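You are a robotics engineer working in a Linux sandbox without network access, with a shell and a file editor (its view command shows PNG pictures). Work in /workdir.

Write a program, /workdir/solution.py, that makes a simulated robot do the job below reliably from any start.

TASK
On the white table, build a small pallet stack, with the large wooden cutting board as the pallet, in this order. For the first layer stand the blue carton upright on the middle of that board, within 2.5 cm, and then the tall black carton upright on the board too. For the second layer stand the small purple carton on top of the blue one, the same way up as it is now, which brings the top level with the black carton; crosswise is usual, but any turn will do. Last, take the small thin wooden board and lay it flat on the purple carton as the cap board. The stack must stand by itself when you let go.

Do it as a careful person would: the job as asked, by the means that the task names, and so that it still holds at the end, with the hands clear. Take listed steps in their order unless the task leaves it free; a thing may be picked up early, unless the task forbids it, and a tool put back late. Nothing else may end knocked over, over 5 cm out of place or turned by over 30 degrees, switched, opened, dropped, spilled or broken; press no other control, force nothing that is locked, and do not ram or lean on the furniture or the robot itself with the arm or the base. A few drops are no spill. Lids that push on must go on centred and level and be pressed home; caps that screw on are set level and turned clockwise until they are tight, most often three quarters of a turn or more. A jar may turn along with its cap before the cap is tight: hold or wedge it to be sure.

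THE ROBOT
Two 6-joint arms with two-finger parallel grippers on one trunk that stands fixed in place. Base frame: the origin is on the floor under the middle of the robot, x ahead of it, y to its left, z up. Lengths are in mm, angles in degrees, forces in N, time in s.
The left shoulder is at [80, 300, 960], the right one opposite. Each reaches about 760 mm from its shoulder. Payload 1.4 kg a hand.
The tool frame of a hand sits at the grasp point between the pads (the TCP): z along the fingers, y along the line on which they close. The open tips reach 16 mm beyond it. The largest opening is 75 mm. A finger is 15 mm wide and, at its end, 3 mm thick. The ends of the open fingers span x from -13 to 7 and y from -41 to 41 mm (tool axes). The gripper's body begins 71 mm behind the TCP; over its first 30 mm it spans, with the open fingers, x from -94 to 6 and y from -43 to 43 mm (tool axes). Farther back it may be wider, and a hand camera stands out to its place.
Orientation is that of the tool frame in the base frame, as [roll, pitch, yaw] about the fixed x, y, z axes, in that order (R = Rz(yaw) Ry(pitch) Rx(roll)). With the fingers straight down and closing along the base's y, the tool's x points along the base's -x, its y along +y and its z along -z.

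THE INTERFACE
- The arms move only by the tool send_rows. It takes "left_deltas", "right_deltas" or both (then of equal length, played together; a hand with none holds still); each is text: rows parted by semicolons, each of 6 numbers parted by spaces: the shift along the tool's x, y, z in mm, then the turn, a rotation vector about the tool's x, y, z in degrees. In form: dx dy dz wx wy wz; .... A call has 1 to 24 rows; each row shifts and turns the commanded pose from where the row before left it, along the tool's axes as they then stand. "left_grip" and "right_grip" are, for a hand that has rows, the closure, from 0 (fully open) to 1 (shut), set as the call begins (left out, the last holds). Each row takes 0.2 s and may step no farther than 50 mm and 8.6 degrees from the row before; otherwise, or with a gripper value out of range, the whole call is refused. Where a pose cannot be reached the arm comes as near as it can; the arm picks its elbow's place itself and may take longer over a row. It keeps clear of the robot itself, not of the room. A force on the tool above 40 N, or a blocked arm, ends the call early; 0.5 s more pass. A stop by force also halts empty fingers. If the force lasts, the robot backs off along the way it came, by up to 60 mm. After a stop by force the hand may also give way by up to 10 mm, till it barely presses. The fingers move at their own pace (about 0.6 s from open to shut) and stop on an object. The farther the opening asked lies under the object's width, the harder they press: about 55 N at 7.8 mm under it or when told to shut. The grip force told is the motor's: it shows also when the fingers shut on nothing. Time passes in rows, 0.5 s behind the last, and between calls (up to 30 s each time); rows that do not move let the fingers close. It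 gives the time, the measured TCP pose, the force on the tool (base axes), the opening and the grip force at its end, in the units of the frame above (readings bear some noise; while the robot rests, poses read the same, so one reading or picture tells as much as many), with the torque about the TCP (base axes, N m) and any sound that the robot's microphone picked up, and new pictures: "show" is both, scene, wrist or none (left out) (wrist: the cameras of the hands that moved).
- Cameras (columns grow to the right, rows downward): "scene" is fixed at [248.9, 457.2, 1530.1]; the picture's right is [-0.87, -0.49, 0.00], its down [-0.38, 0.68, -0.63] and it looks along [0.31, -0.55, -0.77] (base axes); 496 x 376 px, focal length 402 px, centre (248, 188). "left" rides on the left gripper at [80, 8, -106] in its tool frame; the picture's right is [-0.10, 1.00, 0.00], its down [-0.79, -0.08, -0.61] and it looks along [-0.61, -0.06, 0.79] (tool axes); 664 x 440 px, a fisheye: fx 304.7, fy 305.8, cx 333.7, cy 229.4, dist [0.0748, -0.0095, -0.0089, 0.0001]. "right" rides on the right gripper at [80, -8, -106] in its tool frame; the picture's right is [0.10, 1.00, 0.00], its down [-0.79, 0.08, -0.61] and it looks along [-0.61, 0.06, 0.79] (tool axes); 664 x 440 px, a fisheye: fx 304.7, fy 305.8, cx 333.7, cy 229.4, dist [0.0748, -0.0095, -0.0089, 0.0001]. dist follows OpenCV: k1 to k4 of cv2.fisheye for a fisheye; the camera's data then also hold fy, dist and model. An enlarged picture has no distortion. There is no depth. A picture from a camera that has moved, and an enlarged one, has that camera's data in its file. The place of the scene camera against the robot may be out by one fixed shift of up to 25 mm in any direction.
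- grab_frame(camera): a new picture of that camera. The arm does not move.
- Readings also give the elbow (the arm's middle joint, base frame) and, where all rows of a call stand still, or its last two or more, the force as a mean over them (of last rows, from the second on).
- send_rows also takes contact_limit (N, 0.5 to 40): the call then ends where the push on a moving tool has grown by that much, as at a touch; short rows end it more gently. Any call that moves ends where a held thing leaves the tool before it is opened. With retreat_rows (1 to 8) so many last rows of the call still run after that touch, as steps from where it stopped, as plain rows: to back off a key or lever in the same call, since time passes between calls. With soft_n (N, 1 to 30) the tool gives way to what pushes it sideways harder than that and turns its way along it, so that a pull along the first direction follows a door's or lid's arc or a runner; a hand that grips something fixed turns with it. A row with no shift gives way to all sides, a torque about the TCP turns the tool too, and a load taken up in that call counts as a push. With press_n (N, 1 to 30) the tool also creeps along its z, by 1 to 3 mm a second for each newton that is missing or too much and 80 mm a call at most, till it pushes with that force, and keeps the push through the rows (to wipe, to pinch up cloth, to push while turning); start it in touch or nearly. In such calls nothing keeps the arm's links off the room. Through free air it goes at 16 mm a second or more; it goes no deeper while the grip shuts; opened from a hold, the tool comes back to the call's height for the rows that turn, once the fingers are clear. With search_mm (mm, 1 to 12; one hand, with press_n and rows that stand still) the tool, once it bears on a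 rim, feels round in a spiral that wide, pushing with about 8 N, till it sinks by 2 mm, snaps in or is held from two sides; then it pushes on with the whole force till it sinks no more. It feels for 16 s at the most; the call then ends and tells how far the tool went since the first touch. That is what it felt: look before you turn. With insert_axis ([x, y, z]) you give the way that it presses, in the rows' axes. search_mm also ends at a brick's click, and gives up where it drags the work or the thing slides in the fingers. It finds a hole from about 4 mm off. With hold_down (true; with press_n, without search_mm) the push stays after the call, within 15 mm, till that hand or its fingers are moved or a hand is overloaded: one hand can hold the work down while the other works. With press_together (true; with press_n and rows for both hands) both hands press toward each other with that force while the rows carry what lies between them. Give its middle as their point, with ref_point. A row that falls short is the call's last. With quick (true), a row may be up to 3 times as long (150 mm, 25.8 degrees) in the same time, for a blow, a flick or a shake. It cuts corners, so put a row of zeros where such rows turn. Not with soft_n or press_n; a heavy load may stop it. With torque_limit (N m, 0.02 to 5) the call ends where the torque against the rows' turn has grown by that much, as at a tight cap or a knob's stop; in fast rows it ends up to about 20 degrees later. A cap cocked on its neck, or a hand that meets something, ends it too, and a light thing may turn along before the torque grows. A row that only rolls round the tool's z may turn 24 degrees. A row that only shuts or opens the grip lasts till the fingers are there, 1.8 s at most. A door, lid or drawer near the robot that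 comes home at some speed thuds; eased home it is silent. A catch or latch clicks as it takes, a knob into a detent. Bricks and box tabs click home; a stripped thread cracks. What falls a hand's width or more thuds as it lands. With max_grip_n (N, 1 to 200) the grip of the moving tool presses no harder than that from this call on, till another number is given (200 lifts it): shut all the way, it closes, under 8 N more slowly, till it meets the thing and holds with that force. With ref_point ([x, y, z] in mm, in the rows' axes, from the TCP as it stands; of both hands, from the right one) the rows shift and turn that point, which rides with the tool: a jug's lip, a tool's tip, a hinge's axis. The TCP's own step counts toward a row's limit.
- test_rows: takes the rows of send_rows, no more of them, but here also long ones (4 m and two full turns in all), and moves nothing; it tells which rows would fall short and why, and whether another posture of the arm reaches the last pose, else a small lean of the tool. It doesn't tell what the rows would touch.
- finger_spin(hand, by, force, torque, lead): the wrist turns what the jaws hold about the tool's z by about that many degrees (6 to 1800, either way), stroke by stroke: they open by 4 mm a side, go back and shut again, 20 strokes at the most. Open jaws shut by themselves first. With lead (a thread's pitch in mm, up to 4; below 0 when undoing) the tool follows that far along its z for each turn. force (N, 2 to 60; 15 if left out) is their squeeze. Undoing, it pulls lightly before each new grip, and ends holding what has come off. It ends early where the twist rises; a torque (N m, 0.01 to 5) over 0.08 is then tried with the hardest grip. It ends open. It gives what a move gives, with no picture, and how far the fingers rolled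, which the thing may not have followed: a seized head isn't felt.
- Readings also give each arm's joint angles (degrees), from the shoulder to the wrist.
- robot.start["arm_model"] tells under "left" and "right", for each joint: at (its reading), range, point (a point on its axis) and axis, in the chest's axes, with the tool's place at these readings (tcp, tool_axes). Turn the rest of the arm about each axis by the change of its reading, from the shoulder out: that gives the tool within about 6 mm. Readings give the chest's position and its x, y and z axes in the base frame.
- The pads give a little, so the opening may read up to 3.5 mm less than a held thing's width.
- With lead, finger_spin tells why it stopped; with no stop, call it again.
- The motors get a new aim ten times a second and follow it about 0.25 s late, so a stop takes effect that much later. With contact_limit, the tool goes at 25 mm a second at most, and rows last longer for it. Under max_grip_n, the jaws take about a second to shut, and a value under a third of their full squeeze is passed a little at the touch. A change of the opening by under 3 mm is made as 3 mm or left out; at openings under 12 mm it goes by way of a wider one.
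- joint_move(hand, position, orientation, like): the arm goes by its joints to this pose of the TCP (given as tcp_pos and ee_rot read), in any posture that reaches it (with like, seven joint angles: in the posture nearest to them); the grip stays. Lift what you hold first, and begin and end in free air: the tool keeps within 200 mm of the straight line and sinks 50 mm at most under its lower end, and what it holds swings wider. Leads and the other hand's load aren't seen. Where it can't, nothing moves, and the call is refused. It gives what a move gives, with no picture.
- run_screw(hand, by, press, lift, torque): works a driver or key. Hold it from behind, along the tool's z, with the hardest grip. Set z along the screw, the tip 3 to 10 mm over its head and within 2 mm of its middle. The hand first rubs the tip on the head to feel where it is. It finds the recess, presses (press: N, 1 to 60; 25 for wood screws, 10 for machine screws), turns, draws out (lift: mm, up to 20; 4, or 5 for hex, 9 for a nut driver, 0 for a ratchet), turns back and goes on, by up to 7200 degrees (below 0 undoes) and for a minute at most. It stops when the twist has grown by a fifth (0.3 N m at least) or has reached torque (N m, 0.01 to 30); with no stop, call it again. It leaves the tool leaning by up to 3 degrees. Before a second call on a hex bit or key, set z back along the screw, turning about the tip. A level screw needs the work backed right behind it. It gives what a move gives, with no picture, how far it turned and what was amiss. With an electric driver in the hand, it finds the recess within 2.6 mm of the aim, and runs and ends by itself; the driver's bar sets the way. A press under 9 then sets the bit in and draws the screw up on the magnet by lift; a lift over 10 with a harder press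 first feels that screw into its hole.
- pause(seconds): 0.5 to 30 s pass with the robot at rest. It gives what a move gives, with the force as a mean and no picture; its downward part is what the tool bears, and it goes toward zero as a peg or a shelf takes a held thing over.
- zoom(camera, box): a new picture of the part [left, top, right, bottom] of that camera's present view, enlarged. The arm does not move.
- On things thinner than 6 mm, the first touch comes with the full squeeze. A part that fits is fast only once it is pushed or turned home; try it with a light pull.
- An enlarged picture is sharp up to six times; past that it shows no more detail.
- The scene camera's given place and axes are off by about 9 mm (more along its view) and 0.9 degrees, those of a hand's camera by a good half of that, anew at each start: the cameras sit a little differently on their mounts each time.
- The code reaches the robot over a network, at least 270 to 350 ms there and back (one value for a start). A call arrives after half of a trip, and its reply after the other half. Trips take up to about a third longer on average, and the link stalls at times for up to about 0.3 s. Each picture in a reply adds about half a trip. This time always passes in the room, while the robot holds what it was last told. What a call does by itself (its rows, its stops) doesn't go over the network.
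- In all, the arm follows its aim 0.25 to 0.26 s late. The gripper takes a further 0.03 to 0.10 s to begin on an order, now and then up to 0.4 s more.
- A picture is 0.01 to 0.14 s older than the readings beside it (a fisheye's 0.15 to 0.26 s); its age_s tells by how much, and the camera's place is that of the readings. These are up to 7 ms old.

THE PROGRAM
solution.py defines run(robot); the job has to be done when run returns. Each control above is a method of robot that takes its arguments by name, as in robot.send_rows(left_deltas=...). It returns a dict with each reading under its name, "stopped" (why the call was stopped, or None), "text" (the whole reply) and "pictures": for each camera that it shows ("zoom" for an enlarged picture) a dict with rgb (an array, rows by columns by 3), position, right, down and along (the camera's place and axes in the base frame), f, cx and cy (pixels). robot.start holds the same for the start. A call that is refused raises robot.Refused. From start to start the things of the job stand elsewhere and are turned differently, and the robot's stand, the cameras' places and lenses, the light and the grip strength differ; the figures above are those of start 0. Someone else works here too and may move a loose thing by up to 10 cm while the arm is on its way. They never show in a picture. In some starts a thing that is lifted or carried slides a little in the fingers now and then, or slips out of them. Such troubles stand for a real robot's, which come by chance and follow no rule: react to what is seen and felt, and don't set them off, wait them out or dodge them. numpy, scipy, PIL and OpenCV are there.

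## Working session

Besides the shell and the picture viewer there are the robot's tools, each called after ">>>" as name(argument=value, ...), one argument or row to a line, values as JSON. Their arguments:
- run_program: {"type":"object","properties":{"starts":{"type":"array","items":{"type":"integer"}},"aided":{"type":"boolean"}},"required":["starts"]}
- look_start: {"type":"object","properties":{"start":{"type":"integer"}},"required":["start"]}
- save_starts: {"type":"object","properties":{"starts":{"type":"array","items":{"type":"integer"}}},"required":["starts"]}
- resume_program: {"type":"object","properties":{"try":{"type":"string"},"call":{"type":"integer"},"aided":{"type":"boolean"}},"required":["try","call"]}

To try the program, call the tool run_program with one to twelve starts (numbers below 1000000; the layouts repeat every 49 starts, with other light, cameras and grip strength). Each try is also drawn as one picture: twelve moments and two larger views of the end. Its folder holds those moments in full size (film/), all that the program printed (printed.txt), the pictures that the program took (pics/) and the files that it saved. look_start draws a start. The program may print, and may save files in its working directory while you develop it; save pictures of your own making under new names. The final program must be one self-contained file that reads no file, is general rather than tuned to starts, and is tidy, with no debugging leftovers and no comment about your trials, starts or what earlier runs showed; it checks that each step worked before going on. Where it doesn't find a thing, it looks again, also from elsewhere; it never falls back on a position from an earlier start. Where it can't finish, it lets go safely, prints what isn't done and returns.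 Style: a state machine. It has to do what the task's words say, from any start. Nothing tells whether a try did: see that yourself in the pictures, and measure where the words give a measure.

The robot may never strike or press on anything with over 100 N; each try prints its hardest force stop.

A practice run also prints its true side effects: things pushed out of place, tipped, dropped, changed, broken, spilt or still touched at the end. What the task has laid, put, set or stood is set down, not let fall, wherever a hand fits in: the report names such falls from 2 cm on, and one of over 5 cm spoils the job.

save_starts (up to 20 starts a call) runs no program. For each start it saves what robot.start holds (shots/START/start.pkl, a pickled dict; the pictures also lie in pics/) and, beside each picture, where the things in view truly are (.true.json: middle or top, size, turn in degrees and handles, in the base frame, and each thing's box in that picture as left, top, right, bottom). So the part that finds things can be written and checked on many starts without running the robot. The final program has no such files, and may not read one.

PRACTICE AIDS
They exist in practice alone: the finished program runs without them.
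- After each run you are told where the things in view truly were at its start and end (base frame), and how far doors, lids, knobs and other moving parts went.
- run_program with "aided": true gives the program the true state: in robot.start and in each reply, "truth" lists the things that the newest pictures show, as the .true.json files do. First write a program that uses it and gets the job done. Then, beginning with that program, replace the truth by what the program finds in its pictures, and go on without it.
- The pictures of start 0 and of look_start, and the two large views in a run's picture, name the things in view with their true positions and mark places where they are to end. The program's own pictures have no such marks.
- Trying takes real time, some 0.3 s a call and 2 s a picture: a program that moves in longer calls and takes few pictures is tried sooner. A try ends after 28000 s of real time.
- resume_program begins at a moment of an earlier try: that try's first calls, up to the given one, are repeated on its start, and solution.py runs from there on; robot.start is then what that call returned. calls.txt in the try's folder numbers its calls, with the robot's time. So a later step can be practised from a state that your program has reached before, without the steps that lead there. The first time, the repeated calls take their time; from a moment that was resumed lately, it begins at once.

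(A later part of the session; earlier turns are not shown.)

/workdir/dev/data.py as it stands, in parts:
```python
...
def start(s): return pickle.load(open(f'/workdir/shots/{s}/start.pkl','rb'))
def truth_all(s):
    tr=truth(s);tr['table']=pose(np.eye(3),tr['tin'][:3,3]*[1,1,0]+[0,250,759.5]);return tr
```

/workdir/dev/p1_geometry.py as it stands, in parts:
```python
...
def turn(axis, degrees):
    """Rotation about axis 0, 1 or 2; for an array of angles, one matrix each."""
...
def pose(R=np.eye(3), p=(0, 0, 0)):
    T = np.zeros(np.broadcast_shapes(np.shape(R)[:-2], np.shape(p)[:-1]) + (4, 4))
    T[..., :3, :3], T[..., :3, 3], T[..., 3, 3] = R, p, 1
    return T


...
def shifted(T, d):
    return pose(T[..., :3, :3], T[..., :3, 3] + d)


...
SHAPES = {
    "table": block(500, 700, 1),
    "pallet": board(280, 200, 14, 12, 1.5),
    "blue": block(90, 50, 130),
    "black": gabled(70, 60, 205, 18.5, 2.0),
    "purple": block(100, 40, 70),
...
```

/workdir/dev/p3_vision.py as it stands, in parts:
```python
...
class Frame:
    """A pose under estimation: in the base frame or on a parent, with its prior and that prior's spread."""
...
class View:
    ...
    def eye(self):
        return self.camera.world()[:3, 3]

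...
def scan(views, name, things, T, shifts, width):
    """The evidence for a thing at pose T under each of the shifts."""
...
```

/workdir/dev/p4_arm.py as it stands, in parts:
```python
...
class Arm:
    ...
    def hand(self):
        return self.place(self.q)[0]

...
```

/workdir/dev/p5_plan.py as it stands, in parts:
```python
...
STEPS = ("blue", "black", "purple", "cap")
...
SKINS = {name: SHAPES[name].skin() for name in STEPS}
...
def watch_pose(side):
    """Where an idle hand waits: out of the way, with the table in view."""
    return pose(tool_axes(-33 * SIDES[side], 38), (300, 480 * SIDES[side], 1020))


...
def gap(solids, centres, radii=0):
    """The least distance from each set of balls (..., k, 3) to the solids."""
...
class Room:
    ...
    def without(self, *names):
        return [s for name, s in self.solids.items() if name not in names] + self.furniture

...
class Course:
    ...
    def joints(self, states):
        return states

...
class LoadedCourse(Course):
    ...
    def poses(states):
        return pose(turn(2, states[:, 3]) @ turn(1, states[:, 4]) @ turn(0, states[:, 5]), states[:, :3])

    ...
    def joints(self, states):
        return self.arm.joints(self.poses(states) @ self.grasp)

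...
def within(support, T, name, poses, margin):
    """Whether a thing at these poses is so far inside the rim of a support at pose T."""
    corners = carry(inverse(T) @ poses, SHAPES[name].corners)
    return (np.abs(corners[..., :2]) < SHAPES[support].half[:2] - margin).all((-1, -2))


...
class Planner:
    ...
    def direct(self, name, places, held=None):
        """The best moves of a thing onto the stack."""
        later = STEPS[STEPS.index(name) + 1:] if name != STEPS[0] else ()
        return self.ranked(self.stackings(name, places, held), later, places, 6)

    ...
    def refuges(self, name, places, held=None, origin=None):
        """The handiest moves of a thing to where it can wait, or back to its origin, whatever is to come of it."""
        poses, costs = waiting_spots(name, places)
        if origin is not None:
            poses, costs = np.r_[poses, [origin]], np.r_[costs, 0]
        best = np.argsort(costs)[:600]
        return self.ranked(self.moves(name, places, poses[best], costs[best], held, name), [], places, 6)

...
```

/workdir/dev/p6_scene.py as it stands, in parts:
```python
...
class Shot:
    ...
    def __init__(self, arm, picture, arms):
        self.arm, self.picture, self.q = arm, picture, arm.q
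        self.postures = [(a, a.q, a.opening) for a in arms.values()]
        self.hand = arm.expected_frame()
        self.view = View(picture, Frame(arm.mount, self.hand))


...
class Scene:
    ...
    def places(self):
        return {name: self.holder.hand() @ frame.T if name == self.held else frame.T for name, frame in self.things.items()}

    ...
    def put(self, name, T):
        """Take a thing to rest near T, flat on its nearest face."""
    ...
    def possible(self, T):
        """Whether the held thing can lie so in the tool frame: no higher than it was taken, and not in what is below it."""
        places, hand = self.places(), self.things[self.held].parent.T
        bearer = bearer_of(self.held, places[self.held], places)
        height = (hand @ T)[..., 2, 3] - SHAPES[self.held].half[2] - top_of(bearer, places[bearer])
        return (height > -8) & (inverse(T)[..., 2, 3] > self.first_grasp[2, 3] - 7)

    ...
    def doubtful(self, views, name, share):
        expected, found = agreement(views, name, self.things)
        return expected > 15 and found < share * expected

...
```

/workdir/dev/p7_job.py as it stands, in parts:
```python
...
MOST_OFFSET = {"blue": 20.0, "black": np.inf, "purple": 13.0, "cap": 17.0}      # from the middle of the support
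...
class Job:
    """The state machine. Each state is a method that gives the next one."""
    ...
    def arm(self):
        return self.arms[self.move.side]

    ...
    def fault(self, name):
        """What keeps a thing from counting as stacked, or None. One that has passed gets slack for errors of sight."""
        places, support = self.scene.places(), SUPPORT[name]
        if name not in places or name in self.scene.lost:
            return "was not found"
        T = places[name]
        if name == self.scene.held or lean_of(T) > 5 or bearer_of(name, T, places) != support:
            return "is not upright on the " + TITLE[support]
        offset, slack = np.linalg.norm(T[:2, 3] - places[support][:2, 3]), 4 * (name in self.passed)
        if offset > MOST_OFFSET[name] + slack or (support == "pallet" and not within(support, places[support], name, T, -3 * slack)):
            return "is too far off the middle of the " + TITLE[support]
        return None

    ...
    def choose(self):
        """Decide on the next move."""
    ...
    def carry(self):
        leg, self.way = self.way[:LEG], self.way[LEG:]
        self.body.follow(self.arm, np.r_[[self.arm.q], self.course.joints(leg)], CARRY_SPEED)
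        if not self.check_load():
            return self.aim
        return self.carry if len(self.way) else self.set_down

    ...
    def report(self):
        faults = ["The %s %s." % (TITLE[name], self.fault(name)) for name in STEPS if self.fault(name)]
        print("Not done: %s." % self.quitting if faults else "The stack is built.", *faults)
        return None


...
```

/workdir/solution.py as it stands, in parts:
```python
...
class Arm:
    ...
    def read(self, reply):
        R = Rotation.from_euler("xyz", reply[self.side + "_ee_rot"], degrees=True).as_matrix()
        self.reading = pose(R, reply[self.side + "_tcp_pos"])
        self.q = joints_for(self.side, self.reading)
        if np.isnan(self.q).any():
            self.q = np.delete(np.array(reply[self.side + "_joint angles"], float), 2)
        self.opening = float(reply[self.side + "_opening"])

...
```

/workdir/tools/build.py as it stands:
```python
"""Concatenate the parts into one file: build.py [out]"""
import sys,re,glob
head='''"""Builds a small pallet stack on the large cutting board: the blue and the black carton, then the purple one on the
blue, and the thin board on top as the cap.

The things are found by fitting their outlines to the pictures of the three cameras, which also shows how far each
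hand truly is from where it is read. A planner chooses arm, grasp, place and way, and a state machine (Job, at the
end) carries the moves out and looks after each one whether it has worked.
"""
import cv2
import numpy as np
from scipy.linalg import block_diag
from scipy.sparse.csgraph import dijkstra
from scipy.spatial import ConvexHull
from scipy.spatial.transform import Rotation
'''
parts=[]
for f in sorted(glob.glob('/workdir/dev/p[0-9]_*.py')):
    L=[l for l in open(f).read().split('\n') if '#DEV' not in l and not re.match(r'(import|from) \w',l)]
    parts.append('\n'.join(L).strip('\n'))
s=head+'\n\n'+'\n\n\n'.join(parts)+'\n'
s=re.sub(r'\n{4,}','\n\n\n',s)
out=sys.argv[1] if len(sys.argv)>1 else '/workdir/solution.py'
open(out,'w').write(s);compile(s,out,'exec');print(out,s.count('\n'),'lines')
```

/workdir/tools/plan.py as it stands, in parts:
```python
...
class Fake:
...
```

```bash
cd /workdir; cp solution.py solution_023.bak; python3 - <<'E'
import ast,re,collections
s=open('solution.py').read();t=ast.parse(s)
words=collections.Counter(re.findall(r'[A-Za-z_]\w*',s))
defs=set()
for n in ast.walk(t):
    if isinstance(n,(ast.FunctionDef,ast.ClassDef)): defs.add(n.name)
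    if isinstance(n,ast.Name) and isinstance(n.ctx,ast.Store): defs.add(n.id)
    if isinstance(n,ast.Attribute) and isinstance(n.ctx,ast.Store): defs.add(n.attr)
print('once:',[d for d in defs if words[d]<2])
# unused locals / args
for f in ast.walk(t):
    if isinstance(f,ast.FunctionDef):
        loads={n.id for n in ast.walk(f) if isinstance(n,ast.Name) and isinstance(n.ctx,ast.Load)}
        stores={n.id for n in ast.walk(f) if isinstance(n,ast.Name) and isinstance(n.ctx,ast.Store)}|{a.arg for a in f.args.args}
        u=stores-loads-{'_','self'}
        if u: print(f.name,u)
attrs_l={n.attr for n in ast.walk(t) if isinstance(n,ast.Attribute) and isinstance(n.ctx,ast.Load)}
print('attrs never read',{n.attr for n in ast.walk(t) if isinstance(n,ast.Attribute) and isinstance(n.ctx,ast.Store)}-attrs_l)
print('methods never used',{f.name for c in t.body if isinstance(c,ast.ClassDef) for f in c.body if isinstance(f,ast.FunctionDef)}-attrs_l)
E
grep -nE 'open\(|pickle|truth|DEBUG|LOG|NOTE|print' solution.py; head -20 solution.py; tail -8 solution.py; awk 'length>132 {print FILENAME": "FNR": "$0}' dev/p[0-9]*.py
```

```text
once: []
outline {'eye', 'step'}
gaps {'states'}
attrs never read {'picture'}
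methods never used set()
1190:def footprint(name, yaw):
1206:        x, y = (np.c_[u, v] * (SHAPES[support].half[:2] - 11 - footprint(name, yaw))).T
1734:                print("Interrupted:", stop)
2055:        print("Not done: %s." % self.quitting if faults else "The stack is built.", *faults)
"""Builds a small pallet stack on the large cutting board: the blue and the black carton, then the purple one on the
blue, and the thin board on top as the cap.

The things are found by fitting their outlines to the pictures of the three cameras, which also shows how far each
hand truly is from where it is read. A planner chooses arm, grasp, place and way, and a state machine (Job, at the
end) carries the moves out and looks after each one whether it has worked.
"""
import cv2
import numpy as np
from scipy.linalg import block_diag
from scipy.sparse.csgraph import dijkstra
from scipy.spatial import ConvexHull
from scipy.spatial.transform import Rotation


# ---------------------------------------------------------------- poses (4 x 4, mm and degrees)

UP = np.array([0.0, 0.0, 1.0])


    def report(self):
        faults = ["The %s %s." % (TITLE[name], self.fault(name)) for name in STEPS if self.fault(name)]
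        print("Not done: %s." % self.quitting if faults else "The stack is built.", *faults)
        return None


def run(robot):
    Job(robot).run()
dev/p1_geometry.py: 104:         d = np.sqrt(np.maximum(a, 0) ** 2 + np.maximum(b, 0) ** 2 + np.maximum(c, 0) ** 2) + np.minimum(np.maximum(np.maximum(a, b), c), 0)
dev/p1_geometry.py: 155:                             ((y / 2 - inset, -z / 2 + inset + 0.8), (y / 2 - inset, z / 2 - roof - inset / 2), (0, z / 2 - inset))]))
dev/p2_robot.py: 111:         lines = [((np.array(line) + [0, FULL_OPENING / 2, 0]) * [1, s, 1])[::s] for line in (self.OUTER, self.INNER) for s in (1, -1)]
dev/p5_plan.py: 74:         return np.minimum(gap(self.without(name, "table", "pallet"), skin), 1.25 * gap([self.solids["table"], self.solids["pallet"]], skin))
dev/p5_plan.py: 368:             spots.append(poses[(support == "pallet") | (gap([(SHAPES["pallet"], places["pallet"])], carry(poses, SKINS[name])) > 12)])
dev/p6_scene.py: 192:         if self.lost or self.doubtful(views, "table", 0.3) or any(sum(shot.arm is arm for shot in good) < 2 for arm in self.arms.values()):
dev/p6_scene.py: 216:             scores = scan(views, self.held, self.things, hand @ T, shifts @ hand[:3, :3].T, 3) - 999 * ~self.possible(shifted(T, shifts))
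dev/p7_job.py: 110:         if offset > MOST_OFFSET[name] + slack or (support == "pallet" and not within(support, places[support], name, T, -3 * slack)):
dev/p7_job.py: 245:         options = self.planner.options(name, places, self.served.count(name) > 1) if top == name else self.planner.refuges(top, places)
```

```bash
cd /workdir; cat tools/mc.py
```

```text
"""Planner Monte-Carlo with arm errors and sloppy execution: S[:seed[:thing]]"""
import sys;sys.path.insert(0,'/workdir/tools')
from plan import *
import pickle
def jitter(T,rng,p,a): return nudged(T,np.r_[rng.normal(0,p,2),0,0,0,rng.normal(0,a)])
def mc(s,seed=0,who=None):
    job=Job(Fake(start(s)));P=truth_all(s);out=[];t0=time.process_time();rng=np.random.default_rng([s,seed]);sc=job.scene
    G=pose(turn(2,rng.normal(0,.7)),(rng.normal(0,6),rng.normal(0,6),0));P={n:G@T for n,T in P.items()}
    for a in job.arms.values():
        a.errors=rng.normal(size=24)*Arm.SPREAD*np.repeat([1,.8,.6,1,1,1,.5,1],3);a.q=a.joints(watch_pose(a.side))
    def put(P): sc.things={n:Frame(T) for n,T in P.items()};sc.held=sc.holder=None
    def relearn(a): a.errors=a.errors+rng.normal(size=24)*np.repeat([.1,.3,.7,.1,.2,.1,1.2,.2],3)
    for it in range(14):
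        put(P);name=next((n for n in STEPS if job.fault(n)),None)
        if who and name==who:
            P={**P,who:shove(who,P,rng)};out.append('SHOVE %s %s %.0f'%(who,P[who][:2,3].round(),yaw_of(P[who])));who=None;continue
        snap=dict(places=P,arms={n:dict(errors=a.errors,q=a.q,opening=a.opening) for n,a in job.arms.items()},served=list(job.served))
        st=job.choose()
        if st.__name__!='fetch': break
        m=job.move;a=job.arm;job.arms[other(a.side)].q=job.arms[other(a.side)].joints(watch_pose(other(a.side)))
        a.q=a.joints(job.berth(P[m.name])[2]);a.opening=OPENING[m.name];relearn(a)
        c,inner,outer=job.berth(P[m.name])
        if np.isinf(c): out.append('REPLAN '+m.name);continue
        if m.hover:
            job.origin,job.aims=P[m.name],0
            g=m.grasp if m.name=='cap' else nudged(m.grasp,np.r_[rng.normal(0,2),0,rng.normal(0,2)+(rng.random()<.3)*rng.uniform(3,10),0,rng.normal(0,2),0])
            a.q=a.joints(shifted(job.at_rest(P[m.name]),24*UP));a.opening=WIDTH[m.name]
            if np.isnan(a.q).any(): out.append('NANQ');break
            sc.take(m.name,a,g);relearn(a)
            if job.aim().__name__!='carry': out.append('LOWER '+m.name);break
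            m2=job.move
            if m2.serves and not m.serves:
                Q=sc.places();D=job.planner.direct(m.name,Q,(a.side,job.hold()));job.move=Move(0,a.side,m.name,job.hold(),m.target,None,HOVER)
                out.append('PUTBACK(direct %d berth %.1f crowd %.1f way %s start %.1f q %s)'%(len(D),job.berth(m.target)[0],crowding(m.name,m.target[None],Q)[0],job.find_way(Q[m.name]),job.course.room_at(job.course.state(Q[m.name])[None])[0],a.q.round()))
                job.move=m2;job.find_way(Q[m.name])
            m=m2
        out.append(desc(m,P,job.planner)+(' L%d'%len(job.way) if m.hover else ''));job.served.append(m.serves)
        c,inner,outer=job.berth(m.target);a.q=a.joints(outer);P={**P,m.name:jitter(m.target,rng,2.2,1.2)};a.opening=OPENING[m.name]
        if Course(job.planner.room(m.side,P)).route(a.q,[a.joints(watch_pose(a.side))]) is None: out[-1]+=' NOHOME'
    put(P);fail=any(job.fault(n) for n in STEPS)
    if fail: pickle.dump([snap],open('/tmp/snap_mc%d_%d.pkl'%(s,seed),'wb'))
    print('%d:%d'%(s,seed),'%.0fs'%(time.process_time()-t0),' | '.join(out),'FAIL '+str(job.quitting) if fail else '',flush=True)
if __name__=='__main__':
    for a in sys.argv[1:]:
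        a=a.split(':');mc(int(a[0]),*map(int,a[1:2]),*a[2:])
```

```bash
cd /workdir; python3 - <<'E'
def rep(f,a,b):
    s=open(f).read();assert s.count(a)==1,(f,a,s.count(a));open(f,'w').write(s.replace(a,b))
rep('dev/p1_geometry.py','''        d = np.sqrt(np.maximum(a, 0) ** 2 + np.maximum(b, 0) ** 2 + np.maximum(c, 0) ** 2) + np.minimum(np.maximum(np.maximum(a, b), c), 0)
''','''        outside = np.sqrt(np.maximum(a, 0) ** 2 + np.maximum(b, 0) ** 2 + np.maximum(c, 0) ** 2)
        d = outside + np.minimum(np.maximum(np.maximum(a, b), c), 0)
''')
rep('dev/p1_geometry.py','''                            ((y / 2 - inset, -z / 2 + inset + 0.8), (y / 2 - inset, z / 2 - roof - inset / 2), (0, z / 2 - inset))]))''',
'''                            ((y / 2 - inset, -z / 2 + inset + 0.8), (y / 2 - inset, z / 2 - roof - inset / 2),
                             (0, z / 2 - inset))]))''')
rep('dev/p2_robot.py','''[1, s, 1])[::s] for line in (self.OUTER, self.INNER) for s in (1, -1)]''','''[1, s, 1])[::s]
                 for line in (self.OUTER, self.INNER) for s in (1, -1)]''')
rep('dev/p5_plan.py','''        return np.minimum(gap(self.without(name, "table", "pallet"), skin), 1.25 * gap([self.solids["table"], self.solids["pallet"]], skin))''',
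'''        below = gap([self.solids["table"], self.solids["pallet"]], skin)
        return np.minimum(gap(self.without(name, "table", "pallet"), skin), 1.25 * below)''')
rep('dev/p5_plan.py','''            spots.append(poses[(support == "pallet") | (gap([(SHAPES["pallet"], places["pallet"])], carry(poses, SKINS[name])) > 12)])''',
'''            off_pallet = gap([(SHAPES["pallet"], places["pallet"])], carry(poses, SKINS[name])) > 12
            spots.append(poses[(support == "pallet") | off_pallet])''')
rep('dev/p6_scene.py','''        if self.lost or self.doubtful(views, "table", 0.3) or any(sum(shot.arm is arm for shot in good) < 2 for arm in self.arms.values()):''',
'''        fewest = min(sum(shot.arm is arm for shot in good) for arm in self.arms.values())
        if self.lost or fewest < 2 or self.doubtful(views, "table", 0.3):''')
rep('dev/p6_scene.py','''            scores = scan(views, self.held, self.things, hand @ T, shifts @ hand[:3, :3].T, 3) - 999 * ~self.possible(shifted(T, shifts))
''','''            scores = scan(views, self.held, self.things, hand @ T, shifts @ hand[:3, :3].T, 3)
            scores -= 999 * ~self.possible(shifted(T, shifts))
''')
rep('dev/p6_scene.py','self.arm, self.picture, self.q = arm, picture, arm.q','self.arm, self.q = arm, arm.q')
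rep('dev/p7_job.py','''        if offset > MOST_OFFSET[name] + slack or (support == "pallet" and not within(support, places[support], name, T, -3 * slack)):''',
'''        overhangs = support == "pallet" and not within(support, places[support], name, T, -3 * slack)
        if overhangs or offset > MOST_OFFSET[name] + slack:''')
rep('dev/p7_job.py','''        options = self.planner.options(name, places, self.served.count(name) > 1) if top == name else self.planner.refuges(top, places)
''','''        detoured = self.served.count(name) > 1
        options = self.planner.options(name, places, detoured) if top == name else self.planner.refuges(top, places)
''')
E
cat > /tmp/lying.py <<'E'
import sys;sys.path.insert(0,'/workdir/tools')
from plan import *
import traceback
for s,name,R in [(0,'purple',turn(0,90)),(0,'purple',turn(1,90)),(2,'blue',turn(1,90)),(2,'blue',turn(0,90)),(3,'black',turn(1,90)),(3,'black',turn(0,90)),(9,'purple',turn(1,90)),(9,'cap',np.eye(3))]:
    job=Job(Fake(start(s)));P=truth_all(s);sc=job.scene
    for a in job.arms.values(): a.q=a.joints(watch_pose(a.side))
    for n in STEPS[:STEPS.index(name)]: P[n]=job.planner.direct(n,P)[0].target
    sc.things={n:Frame(T) for n,T in P.items()}
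    T=P[name]@pose(R)
    if name=='cap': T=shifted(T,[-170,-40,-100])
    sc.put(name,T);t0=time.process_time()
    try:
        st=job.choose();m=job.move
        print(s,name,sc.things[name].T[:3,3].round(),st.__name__,job.quitting,m and (m.name,m.side,m.cost,m.serves,m.hover),'%.0fs'%(time.process_time()-t0),flush=True)
        if st.__name__!='fetch': job.report()
    except Exception: traceback.print_exc()
E
timeout 550 python3 /tmp/lying.py
```

```text
Traceback (most recent call last):
  File "/tmp/lying.py", line 7, in <module>
    for n in STEPS[:STEPS.index(name)]: P[n]=job.planner.direct(n,P)[0].target
                                             ~~~~~~~~~~~~~~~~~~~~~~~^^^
IndexError: list index out of range
```

```bash
cd /workdir; sed -i 's/P\[n\]=job.planner.direct(n,P)\[0\].target/P[n]=(lambda q,c:q[np.argmin(c+crowding(n,q,P))])(*stack_spots(n,P))/' /tmp/lying.py; timeout 560 python3 /tmp/lying.py
```

```text
0 purple [ 525. -297.  780.] withdraw no safe way was found to move the purple carton None 2s
Not done: no safe way was found to move the purple carton. The purple carton is not upright on the blue carton. The cap board is not upright on the purple carton.
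0 purple [ 525. -297.  810.] fetch None ('purple', 'right', np.float64(13.250141665762547), None, 20.0) 19s
2 blue [694. 198. 805.] withdraw no safe way was found to move the blue carton None 2s
Not done: no safe way was found to move the blue carton. The blue carton is not upright on the large board. The black carton is not upright on the large board. The purple carton is not upright on the blue carton. The cap board is not upright on the purple carton.
2 blue [694. 198. 785.] withdraw no safe way was found to move the blue carton None 2s
Not done: no safe way was found to move the blue carton. The blue carton is not upright on the large board. The black carton is not upright on the large board. The purple carton is not upright on the blue carton. The cap board is not upright on the purple carton.
3 black [499. 290. 795.] withdraw no safe way was found to move the black carton None 2s
Not done: no safe way was found to move the black carton. The black carton is not upright on the large board. The purple carton is not upright on the blue carton. The cap board is not upright on the purple carton.
3 black [499. 290. 790.] withdraw no safe way was found to move the black carton None 2s
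Not done: no safe way was found to move the black carton. The black carton is not upright on the large board. The purple carton is not upright on the blue carton. The cap board is not upright on the purple carton.
9 purple [ 503. -266.  810.] fetch None ('purple', 'right', np.float64(11.119925336375971), 'purple', 0) 6s
9 cap [ 450. -360.  765.] withdraw no safe way was found to move the cap board None 13s
Not done: no safe way was found to move the cap board. The cap board is not upright on the purple carton./workdir/dev/p7_job.py:131: UserWarning: Gimbal lock detected. Setting third angle to zero since it is not possible to uniquely determine all angles.
  route = self.course.route_between(start, self.lifted(self.move.target), self.way)
```

```bash
cd /workdir; sed -i 's/"is not upright on the "/"is not in place on the "/' dev/p7_job.py; python3 tools/build.py; diff solution.py solution_023.bak | grep -c '^[<>]'
```

```text
/workdir/solution.py 2069 lines
31
```

>>> run_program(
  starts=[4904,4906,4908,4915,4917,4921,4923,4925,4926,4928,4931,4937],
)

```text
start 4904: the program ran to its end; ended at 807 s after 406 calls; force stops 0; side effects: none; picture: runs/024_start4904/film.png
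truly, at the start (base frame, mm): descaler box middle [720.0, 200.0, 825.0], turned 0.0 degrees; fruit board top [626.0, -92.0, 774.0], turned -159.0 degrees; clip box middle [506.0, 129.0, 862.0], turned 43.0 degrees; cream charger box middle [463.0, -384.0, 795.0], turned -96.0 degrees; sandwich board middle [620.0, -370.0, 885.0], turned 0.0 degrees; caddy tin middle [620.0, -370.0, 820.0], turned 0.0 degrees; wooden board middle [626.0, -92.0, 767.0], turned -159.0 degrees; menu wedge middle [700.0, 410.0, 665.0], turned -90.0 degrees
truly, at the end (base frame, mm): descaler box middle [626.0, -90.0, 839.0], turned -55.0 degrees; fruit board top [626.0, -92.0, 774.0], turned -159.0 degrees; clip box middle [515.0, -72.0, 876.0], turned -69.0 degrees; cream charger box middle [628.0, -87.0, 938.0], turned -116.0 degrees; sandwich board middle [627.0, -84.0, 978.0], turned 93.0 degrees; caddy tin middle [620.0, -370.0, 820.0], turned 0.0 degrees
truly, parts that move: bean-to-cup steam wand turns from 0 (shut) to 50 (open) degrees: -0 at the start, -0 to -0 on the way, -0 at the end
The stack is built.

start 4906: the program ran to its end; ended at 781 s after 416 calls; force stops 0; side effects: none; picture: runs/024_start4906/film.png
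truly, at the start (base frame, mm): descaler box middle [564.0, 77.0, 825.0], turned 0.0 degrees; fruit board top [501.0, -117.0, 774.0], turned 0.0 degrees; clip box middle [451.0, 250.0, 862.0], turned 96.0 degrees; cream charger box middle [465.0, -340.0, 795.0], turned -85.0 degrees; sandwich board middle [570.0, -320.0, 885.0], turned 0.0 degrees; caddy tin middle [570.0, -320.0, 820.0], turned 0.0 degrees; wooden board middle [501.0, -117.0, 767.0], turned 0.0 degrees
truly, at the end (base frame, mm): descaler box middle [498.0, -116.0, 839.0], turned -45.0 degrees; fruit board top [501.0, -117.0, 774.0], turned 0.0 degrees; clip box middle [406.0, -59.0, 876.0], turned 88.0 degrees; cream charger box middle [494.0, -115.0, 938.0], turned -134.0 degrees; sandwich board middle [495.0, -118.0, 978.0], turned 84.0 degrees; caddy tin middle [570.0, -320.0, 820.0], turned 0.0 degrees; bean-to-cup steam wand middle [258.0, -840.0, 1106.0], turned to -0.0 degrees (shut 0.0, open 50.0)
truly, parts that move: bean-to-cup steam wand turns from 0 (shut) to 50 (open) degrees: -0 at the start, -0 to -0 on the way, -0 at the end
The stack is built.

start 4908: the program ran to its end; ended at 2543 s after 1396 calls; force stops 0; side effects: stored pack tipped; picture: runs/024_start4908/film.png
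truly, at the start (base frame, mm): descaler box middle [536.0, 148.0, 825.0], turned 0.0 degrees; fruit board top [584.0, -75.0, 774.0], turned 178.0 degrees; clip box middle [424.0, 194.0, 862.0], turned -14.0 degrees; cream charger box middle [531.0, -315.0, 795.0], turned -105.0 degrees; sandwich board middle [620.0, -370.0, 885.0], turned 0.0 degrees; caddy tin middle [620.0, -370.0, 820.0], turned 0.0 degrees; wooden board middle [584.0, -75.0, 767.0], turned 178.0 degrees; menu wedge middle [700.0, 410.0, 665.0], turned -90.0 degrees
truly, at the end (base frame, mm): descaler box middle [585.0, -78.0, 839.0], turned -2.0 degrees; fruit board top [586.0, -77.0, 774.0], turned 179.0 degrees; clip box middle [625.0, 132.0, 795.0], turned 143.0 degrees; cream charger box middle [531.0, -315.0, 795.0], turned -105.0 degrees; sandwich board middle [620.0, -370.0, 885.0], turned 0.0 degrees; caddy tin middle [620.0, -370.0, 820.0], turned 0.0 degrees
truly, parts that move: bean-to-cup steam wand turns from 0 (shut) to 50 (open) degrees: -0 at the start, -0 to -0 on the way, -0 at the end
Interrupted: stopped in row 6 (left hand): the held thing left the tool; the commanded pose is now the measured one
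Not done: no safe way was found to move the black carton. The black carton is not in place on the large board. The purple carton is not in place on the blue carton. The cap board is not in place on the purple carton.

start 4915: the program ran to its end; ended at 934 s after 481 calls; force stops 0; side effects: none; picture: runs/024_start4915/film.png
truly, at the start (base frame, mm): descaler box middle [661.0, 193.0, 825.0], turned 0.0 degrees; fruit board top [618.0, -6.0, 774.0], turned -7.0 degrees; clip box middle [522.0, 187.0, 862.0], turned 75.0 degrees; cream charger box middle [473.0, -286.0, 795.0], turned -137.0 degrees; sandwich board middle [620.0, -320.0, 885.0], turned 0.0 degrees; caddy tin middle [620.0, -320.0, 820.0], turned 0.0 degrees; wooden board middle [618.0, -6.0, 767.0], turned -7.0 degrees; menu wedge middle [700.0, 460.0, 665.0], turned -90.0 degrees
truly, at the end (base frame, mm): descaler box middle [621.0, -7.0, 839.0], turned -6.0 degrees; fruit board top [618.0, -6.0, 774.0], turned -7.0 degrees; clip box middle [529.0, 57.0, 876.0], turned 85.0 degrees; cream charger box middle [618.0, -6.0, 938.0], turned -141.0 degrees; sandwich board middle [620.0, -4.0, 978.0], turned 68.0 degrees; caddy tin middle [620.0, -320.0, 820.0], turned 0.0 degrees
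truly, parts that move: bean-to-cup steam wand turns from 0 (shut) to 50 (open) degrees: -0 at the start, -0 to -0 on the way, -0 at the end
The stack is built.

start 4917: the program ran to its end; ended at 888 s after 460 calls; force stops 0; side effects: none; picture: runs/024_start4917/film.png
truly, at the start (base frame, mm): descaler box middle [529.0, 128.0, 825.0], turned 0.0 degrees; fruit board top [476.0, -43.0, 774.0], turned -5.0 degrees; clip box middle [418.0, 176.0, 862.0], turned 36.0 degrees; cream charger box middle [427.0, -403.0, 795.0], turned -138.0 degrees; sandwich board middle [570.0, -370.0, 885.0], turned 0.0 degrees; caddy tin middle [570.0, -370.0, 820.0], turned 0.0 degrees; wooden board middle [476.0, -43.0, 767.0], turned -5.0 degrees; menu wedge middle [650.0, 410.0, 665.0], turned -90.0 degrees; spare hopper middle [680.0, 570.0, 690.0], turned 0.0 degrees
truly, at the end (base frame, mm): descaler box middle [475.0, -43.0, 839.0], turned -6.0 degrees; fruit board top [476.0, -43.0, 774.0], turned -5.0 degrees; clip box middle [382.0, 20.0, 876.0], turned -94.0 degrees; cream charger box middle [476.0, -42.0, 938.0], turned -95.0 degrees; sandwich board middle [477.0, -40.0, 978.0], turned 63.0 degrees; caddy tin middle [570.0, -370.0, 820.0], turned 0.0 degrees; bean-to-cup steam wand middle [258.0, -890.0, 1106.0], turned to -0.0 degrees (shut 0.0, open 50.0)
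truly, parts that move: bean-to-cup steam wand turns from 0 (shut) to 50 (open) degrees: -0 at the start, -0 to -0 on the way, -0 at the end
The stack is built.

start 4921: the program ran to its end; ended at 847 s after 419 calls; force stops 0; side effects: none; picture: runs/024_start4921/film.png
truly, at the start (base frame, mm): descaler box middle [630.0, 179.0, 825.0], turned 0.0 degrees; fruit board top [545.0, -73.0, 774.0], turned -171.0 degrees; clip box middle [475.0, 136.0, 862.0], turned -142.0 degrees; cream charger box middle [461.0, -317.0, 795.0], turned -114.0 degrees; sandwich board middle [620.0, -370.0, 885.0], turned 0.0 degrees; caddy tin middle [620.0, -370.0, 820.0], turned 0.0 degrees; wooden board middle [545.0, -73.0, 767.0], turned -171.0 degrees; menu wedge middle [700.0, 410.0, 665.0], turned -90.0 degrees
truly, at the end (base frame, mm): descaler box middle [542.0, -72.0, 839.0], turned -21.0 degrees; fruit board top [545.0, -73.0, 774.0], turned -171.0 degrees; clip box middle [439.0, -36.0, 876.0], turned -80.0 degrees; cream charger box middle [542.0, -71.0, 938.0], turned -111.0 degrees; sandwich board middle [543.0, -75.0, 978.0], turned 98.0 degrees; caddy tin middle [620.0, -370.0, 820.0], turned 0.0 degrees; bean-to-cup steam wand middle [308.0, -890.0, 1106.0], turned to -0.0 degrees (shut 0.0, open 50.0)
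truly, parts that move: bean-to-cup steam wand turns from 0 (shut) to 50 (open) degrees: -0 at the start, -0 to -0 on the way, -0 at the end
The stack is built.

start 4923: the program ran to its end; ended at 722 s after 382 calls; force stops 0; side effects: none; picture: runs/024_start4923/film.png
truly, at the start (base frame, mm): descaler box middle [733.0, 50.0, 825.0], turned 0.0 degrees; fruit board top [492.0, -38.0, 774.0], turned -6.0 degrees; clip box middle [542.0, 150.0, 862.0], turned -40.0 degrees; cream charger box middle [477.0, -341.0, 795.0], turned 61.0 degrees; sandwich board middle [620.0, -370.0, 885.0], turned 0.0 degrees; caddy tin middle [620.0, -370.0, 820.0], turned 0.0 degrees; wooden board middle [492.0, -38.0, 767.0], turned -6.0 degrees; menu wedge middle [700.0, 410.0, 665.0], turned -90.0 degrees
truly, at the end (base frame, mm): descaler box middle [492.0, -39.0, 839.0], turned -7.0 degrees; fruit board top [492.0, -38.0, 774.0], turned -6.0 degrees; clip box middle [402.0, 23.0, 876.0], turned -95.0 degrees; cream charger box middle [493.0, -41.0, 938.0], turned 100.0 degrees; sandwich board middle [495.0, -44.0, 978.0], turned 59.0 degrees; caddy tin middle [620.0, -370.0, 820.0], turned 0.0 degrees; bean-to-cup steam wand middle [308.0, -890.0, 1106.0], turned to -0.0 degrees (shut 0.0, open 50.0)
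truly, parts that move: bean-to-cup steam wand turns from 0 (shut) to 50 (open) degrees: -0 at the start, -0 to -0 on the way, -0 at the end
The stack is built.

start 4925: the program ran to its end; ended at 919 s after 464 calls; force stops 0; side effects: none; picture: runs/024_start4925/film.png
truly, at the start (base frame, mm): descaler box middle [668.0, 163.0, 825.0], turned 0.0 degrees; fruit board top [629.0, -103.0, 774.0], turned 38.0 degrees; clip box middle [516.0, 195.0, 862.0], turned 44.0 degrees; cream charger box middle [444.0, -335.0, 795.0], turned -88.0 degrees; sandwich board middle [620.0, -370.0, 885.0], turned 0.0 degrees; caddy tin middle [620.0, -370.0, 820.0], turned 0.0 degrees; wooden board middle [629.0, -103.0, 767.0], turned 38.0 degrees; menu wedge middle [700.0, 410.0, 665.0], turned -90.0 degrees
truly, at the end (base frame, mm): descaler box middle [628.0, -102.0, 839.0], turned -51.0 degrees; fruit board top [629.0, -103.0, 774.0], turned 38.0 degrees; clip box middle [670.0, 4.0, 876.0], turned -52.0 degrees; cream charger box middle [628.0, -99.0, 938.0], turned 39.0 degrees; sandwich board middle [625.0, -99.0, 978.0], turned -51.0 degrees; caddy tin middle [620.0, -370.0, 820.0], turned 0.0 degrees
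truly, parts that move: bean-to-cup steam wand turns from 0 (shut) to 50 (open) degrees: -0 at the start, -0 to -0 on the way, -0 at the end
The stack is built.

start 4926: the program ran to its end; ended at 753 s after 372 calls; force stops 0; side effects: none; picture: runs/024_start4926/film.png
truly, at the start (base frame, mm): descaler box middle [716.0, 111.0, 825.0], turned 0.0 degrees; fruit board top [600.0, -97.0, 774.0], turned -176.0 degrees; clip box middle [483.0, 130.0, 862.0], turned 89.0 degrees; cream charger box middle [478.0, -258.0, 795.0], turned 8.0 degrees; sandwich board middle [620.0, -270.0, 885.0], turned 0.0 degrees; caddy tin middle [620.0, -270.0, 820.0], turned 0.0 degrees; wooden board middle [600.0, -97.0, 767.0], turned -176.0 degrees
truly, at the end (base frame, mm): descaler box middle [599.0, -96.0, 839.0], turned -40.0 degrees; fruit board top [600.0, -97.0, 774.0], turned -176.0 degrees; clip box middle [499.0, -50.0, 876.0], turned 94.0 degrees; cream charger box middle [599.0, -94.0, 938.0], turned 35.0 degrees; sandwich board middle [598.0, -94.0, 978.0], turned 96.0 degrees; bean-to-cup steam wand middle [308.0, -790.0, 1106.0], turned to -0.0 degrees (shut 0.0, open 50.0); caddy tin middle [620.0, -270.0, 820.0], turned 0.0 degrees
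truly, parts that move: bean-to-cup steam wand turns from 0 (shut) to 50 (open) degrees: -0 at the start, -0 to -0 on the way, -0 at the end
Interrupted: stopped in row 5 (left hand): the arm was blocked; the commanded pose is now the measured one
Interrupted: stopped in row 7 (left hand): the arm was blocked; the commanded pose is now the measured one
The stack is built.

start 4928: the program ran to its end; ended at 671 s after 354 calls; force stops 0; side effects: none; picture: runs/024_start4928/film.png
truly, at the start (base frame, mm): descaler box middle [671.0, 87.0, 825.0], turned 0.0 degrees; fruit board top [592.0, -91.0, 774.0], turned 175.0 degrees; clip box middle [462.0, 215.0, 862.0], turned 118.0 degrees; cream charger box middle [452.0, -368.0, 795.0], turned 12.0 degrees; sandwich board middle [620.0, -320.0, 885.0], turned 0.0 degrees; caddy tin middle [620.0, -320.0, 820.0], turned 0.0 degrees; wooden board middle [592.0, -91.0, 767.0], turned 175.0 degrees
truly, at the end (base frame, mm): descaler box middle [589.0, -92.0, 839.0], turned -4.0 degrees; fruit board top [592.0, -91.0, 774.0], turned 175.0 degrees; clip box middle [498.0, -30.0, 876.0], turned 84.0 degrees; cream charger box middle [587.0, -89.0, 938.0], turned 58.0 degrees; sandwich board middle [586.0, -87.0, 978.0], turned 77.0 degrees; caddy tin middle [620.0, -320.0, 820.0], turned 0.0 degrees
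truly, parts that move: bean-to-cup steam wand turns from 0 (shut) to 50 (open) degrees: -0 at the start, -0 to -0 on the way, -0 at the end
The stack is built.

start 4931: the program ran to its end; ended at 884 s after 450 calls; force stops 0; side effects: none; picture: runs/024_start4931/film.png
truly, at the start (base frame, mm): descaler box middle [698.0, 110.0, 825.0], turned 0.0 degrees; fruit board top [482.0, -61.0, 774.0], turned -168.0 degrees; clip box middle [580.0, 146.0, 862.0], turned 37.0 degrees; cream charger box middle [483.0, -274.0, 795.0], turned 136.0 degrees; sandwich board middle [620.0, -320.0, 885.0], turned 0.0 degrees; caddy tin middle [620.0, -320.0, 820.0], turned 0.0 degrees; wooden board middle [482.0, -61.0, 767.0], turned -168.0 degrees; menu wedge middle [700.0, 460.0, 665.0], turned -90.0 degrees
truly, at the end (base frame, mm): descaler box middle [480.0, -62.0, 839.0], turned 12.0 degrees; fruit board top [482.0, -61.0, 774.0], turned -168.0 degrees; clip box middle [568.0, 11.0, 876.0], turned -79.0 degrees; cream charger box middle [480.0, -63.0, 938.0], turned -168.0 degrees; sandwich board middle [482.0, -62.0, 978.0], turned 103.0 degrees; caddy tin middle [620.0, -320.0, 820.0], turned 0.0 degrees
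truly, parts that move: bean-to-cup steam wand turns from 0 (shut) to 50 (open) degrees: -0 at the start, -0 to -0 on the way, -0 at the end
The stack is built.

start 4937: the program ran to its end; ended at 335 s after 149 calls; force stops 0; side effects: none; picture: runs/024_start4937/film.png
truly, at the start (base frame, mm): descaler box middle [735.0, 74.0, 825.0], turned 0.0 degrees; fruit board top [557.0, -111.0, 774.0], turned -21.0 degrees; clip box middle [508.0, 110.0, 862.0], turned -77.0 degrees; cream charger box middle [492.0, -302.0, 795.0], turned 172.0 degrees; sandwich board middle [670.0, -370.0, 885.0], turned 0.0 degrees; wooden board middle [557.0, -111.0, 767.0], turned -21.0 degrees; caddy tin middle [670.0, -370.0, 820.0], turned 0.0 degrees
truly, at the end (base frame, mm): descaler box middle [682.0, 1.0, 825.0], turned 0.0 degrees; fruit board top [557.0, -113.0, 774.0], turned -21.0 degrees; clip box middle [508.0, 110.0, 862.0], turned -77.0 degrees; cream charger box middle [492.0, -302.0, 795.0], turned 172.0 degrees; sandwich board middle [670.0, -370.0, 885.0], turned 0.0 degrees; bean-to-cup steam wand middle [358.0, -890.0, 1106.0], turned to -0.0 degrees (shut 0.0, open 50.0); caddy tin middle [670.0, -370.0, 820.0], turned 0.0 degrees
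truly, parts that move: bean-to-cup steam wand turns from 0 (shut) to 50 (open) degrees: -0 at the start, -0 to -0 on the way, -0 at the end
Interrupted: stopped in row 1 (left hand): the arm was blocked; the commanded pose is now the measured one
Interrupted: the left hand is held back
Interrupted: the left hand is held back
Interrupted: the left hand is held back
Interrupted: the left hand is held back
Interrupted: the left hand is held back
Interrupted: the left hand is held back
Interrupted: the left hand is held back
Interrupted: the left hand is held back
Interrupted: the left hand is held back
Interrupted: the left hand is held back
Interrupted: the left hand is held back
Interrupted: the left hand is held back
Interrupted: stopped in row 6 (left hand): the arm was blocked; the commanded pose is now the measured one
Not done: the arm was stopped too often. The blue carton is not in place on the large board. The black carton is not in place on the large board. The purple carton is not in place on the blue carton. The cap board is not in place on the purple carton.
```

```bash
cd /workdir; ls; ls runs | tail -30; wc -l dev/*.py solution.py
```

```text
dev
dev_bak_013
dev_bak_014
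dev_bak_015
dev_bak_018
pics
runs
shots
solution.py
solution_019.bak
solution_023.bak
start0
tools
view
021_start1015
021_start1016
021_start1017
021_start1019
022_start1012
022_start1019
023_start1068
023_start980
023_start981
023_start982
023_start983
023_start985
023_start987
023_start989
023_start991
023_start993
023_start996
023_start999
024_start4904
024_start4906
024_start4908
024_start4915
024_start4917
024_start4921
024_start4923
024_start4925
024_start4926
024_start4928
024_start4931
024_start4937
    14 dev/data.py
    39 dev/exp_grip.py
    77 dev/harness.py
    72 dev/kin.py
    17 dev/mont.py
   184 dev/p1_geometry.py
   124 dev/p2_robot.py
   337 dev/p3_vision.py
   219 dev/p4_arm.py
   532 dev/p5_plan.py
   294 dev/p6_scene.py
   394 dev/p7_job.py
    57 dev/perc.py
    34 dev/replay.py
    14 dev/top.py
    15 dev/viz.py
  2069 solution.py
  4492 total
```

```bash
cd /workdir; ls runs/024_start4937 runs/024_start4937/*/ | head -80; cat runs/024_start4937/printed.txt; cat runs/024_start4937/calls.txt | cut -c1-260 | tail -130
```

```text
runs/024_start4937:
calls.txt
film
film.png
pics
printed.txt
solution.py

runs/024_start4937/film/:
00_0s.png
01_18s.png
02_34s.png
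03_52s.png
04_100s.png
05_118s.png
06_141s.png
07_171s.png
08_203s.png
09_242s.png
10_285s.png
11_335s.png

runs/024_start4937/pics/:
000_left.json
000_left.png
000_right.json
000_right.png
000_scene.json
000_scene.png
010_zoom.json
010_zoom.png
011_left.json
011_left.png
011_right.json
011_right.png
014_left.json
014_left.png
017_left.json
017_left.png
019_left.json
019_left.png
022_left.json
022_left.png
027_right.json
027_right.png
030_right.json
030_right.png
032_right.json
032_right.png
035_right.json
035_right.png
043_left.json
043_left.png
043_right.json
043_right.png
044_zoom.json
044_zoom.png
046_left.json
046_left.png
046_right.json
046_right.png
047_zoom.json
047_zoom.png
050_left.json
050_left.png
050_right.json
050_right.png
051_zoom.json
051_zoom.png
054_left.json
054_left.png
054_right.json
054_right.png
055_zoom.json
055_zoom.png
060_left.json
060_left.png
060_right.json
060_right.png
061_zoom.json
Interrupted: stopped in row 1 (left hand): the arm was blocked; the commanded pose is now the measured one
Interrupted: the left hand is held back
Interrupted: the left hand is held back
Interrupted: the left hand is held back
Interrupted: the left hand is held back
Interrupted: the left hand is held back
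Interrupted: the left hand is held back
Interrupted: the left hand is held back
Interrupted: the left hand is held back
Interrupted: the left hand is held back
Interrupted: the left hand is held back
Interrupted: the left hand is held back
Interrupted: the left hand is held back
Interrupted: stopped in row 6 (left hand): the arm was blocked; the commanded pose is now the measured one
Not done: the arm was stopped too often. The blue carton is not in place on the large board. The black carton is not in place on the large board. The purple carton is not in place on the blue carton. The cap board is not in place on the purple carton.
20 51.7 s send_rows
21 52.7 s send_rows
22 56.1 s send_rows
23 57.2 s send_rows
24 61.2 s send_rows
25 62.2 s send_rows
26 67.0 s send_rows
27 100.2 s send_rows
28 103.7 s send_rows
29 105.8 s send_rows
30 106.9 s send_rows
31 107.7 s zoom
32 110.0 s send_rows
33 111.0 s send_rows
34 111.8 s zoom
35 114.1 s send_rows
36 115.1 s send_rows
37 115.9 s zoom
38 118.1 s send_rows
39 119.2 s send_rows
40 120.0 s zoom
41 121.9 s send_rows
42 123.2 s send_rows
43 124.8 s send_rows
44 125.8 s send_rows
45 126.7 s zoom
46 129.0 s send_rows
47 130.2 s send_rows
48 132.2 s send_rows
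49 134.7 s send_rows
50 135.9 s send_rows
51 137.1 s send_rows
52 138.1 s send_rows
53 139.0 s zoom
54 141.3 s send_rows
55 142.5 s send_rows
56 145.8 s send_rows
57 147.4 s send_rows
58 149.3 s send_rows
59 151.2 s send_rows
60 152.7 s send_rows
61 154.8 s send_rows
62 155.9 s send_rows
63 156.7 s zoom
64 162.0 s send_rows
65 163.0 s send_rows
66 163.8 s zoom
67 169.2 s send_rows
68 171.2 s send_rows
69 172.2 s send_rows
70 173.1 s zoom
71 177.6 s send_rows
72 179.6 s send_rows
73 180.7 s send_rows
74 181.5 s zoom
75 186.4 s send_rows
76 188.8 s send_rows
77 189.8 s send_rows
78 190.7 s zoom
79 195.2 s send_rows
80 197.1 s send_rows
81 198.1 s send_rows
82 198.9 s zoom
83 203.3 s send_rows
84 205.8 s send_rows
85 206.8 s send_rows
86 207.6 s zoom
87 212.0 s send_rows
88 215.0 s send_rows
89 216.1 s send_rows
90 216.9 s zoom
91 221.0 s send_rows
92 223.5 s send_rows
93 224.5 s send_rows
94 225.3 s zoom
95 229.4 s send_rows
96 232.4 s send_rows
97 233.4 s send_rows
98 234.2 s zoom
99 238.3 s send_rows
100 240.7 s send_rows
101 241.7 s send_rows
102 242.6 s zoom
103 246.2 s send_rows
104 247.2 s send_rows
105 248.0 s zoom
106 252.0 s send_rows
107 253.5 s send_rows
108 254.9 s send_rows
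109 255.9 s send_rows
110 256.8 s zoom
111 260.4 s send_rows
112 262.0 s send_rows
113 263.0 s send_rows
114 263.9 s zoom
115 266.8 s send_rows
116 268.6 s send_rows
117 270.8 s send_rows
118 272.2 s send_rows
119 273.3 s send_rows
120 274.1 s zoom
121 282.3 s send_rows
122 284.5 s send_rows
123 285.6 s send_rows
124 286.4 s zoom
125 294.7 s send_rows
126 296.5 s send_rows
127 297.6 s send_rows
128 298.4 s zoom
129 302.8 s joint_move
130 304.8 s send_rows
131 305.8 s send_rows
132 306.6 s zoom
133 308.7 s send_rows
134 310.3 s send_rows
135 311.3 s send_rows
136 312.1 s zoom
137 314.3 s send_rows
138 315.3 s send_rows
139 316.1 s zoom
140 318.3 s send_rows
141 319.3 s send_rows
142 320.1 s zoom
143 322.3 s send_rows
144 323.9 s send_rows
145 327.3 s send_rows
146 329.9 s send_rows
147 332.7 s send_rows
148 333.7 s send_rows
149 334.5 s zoom
```

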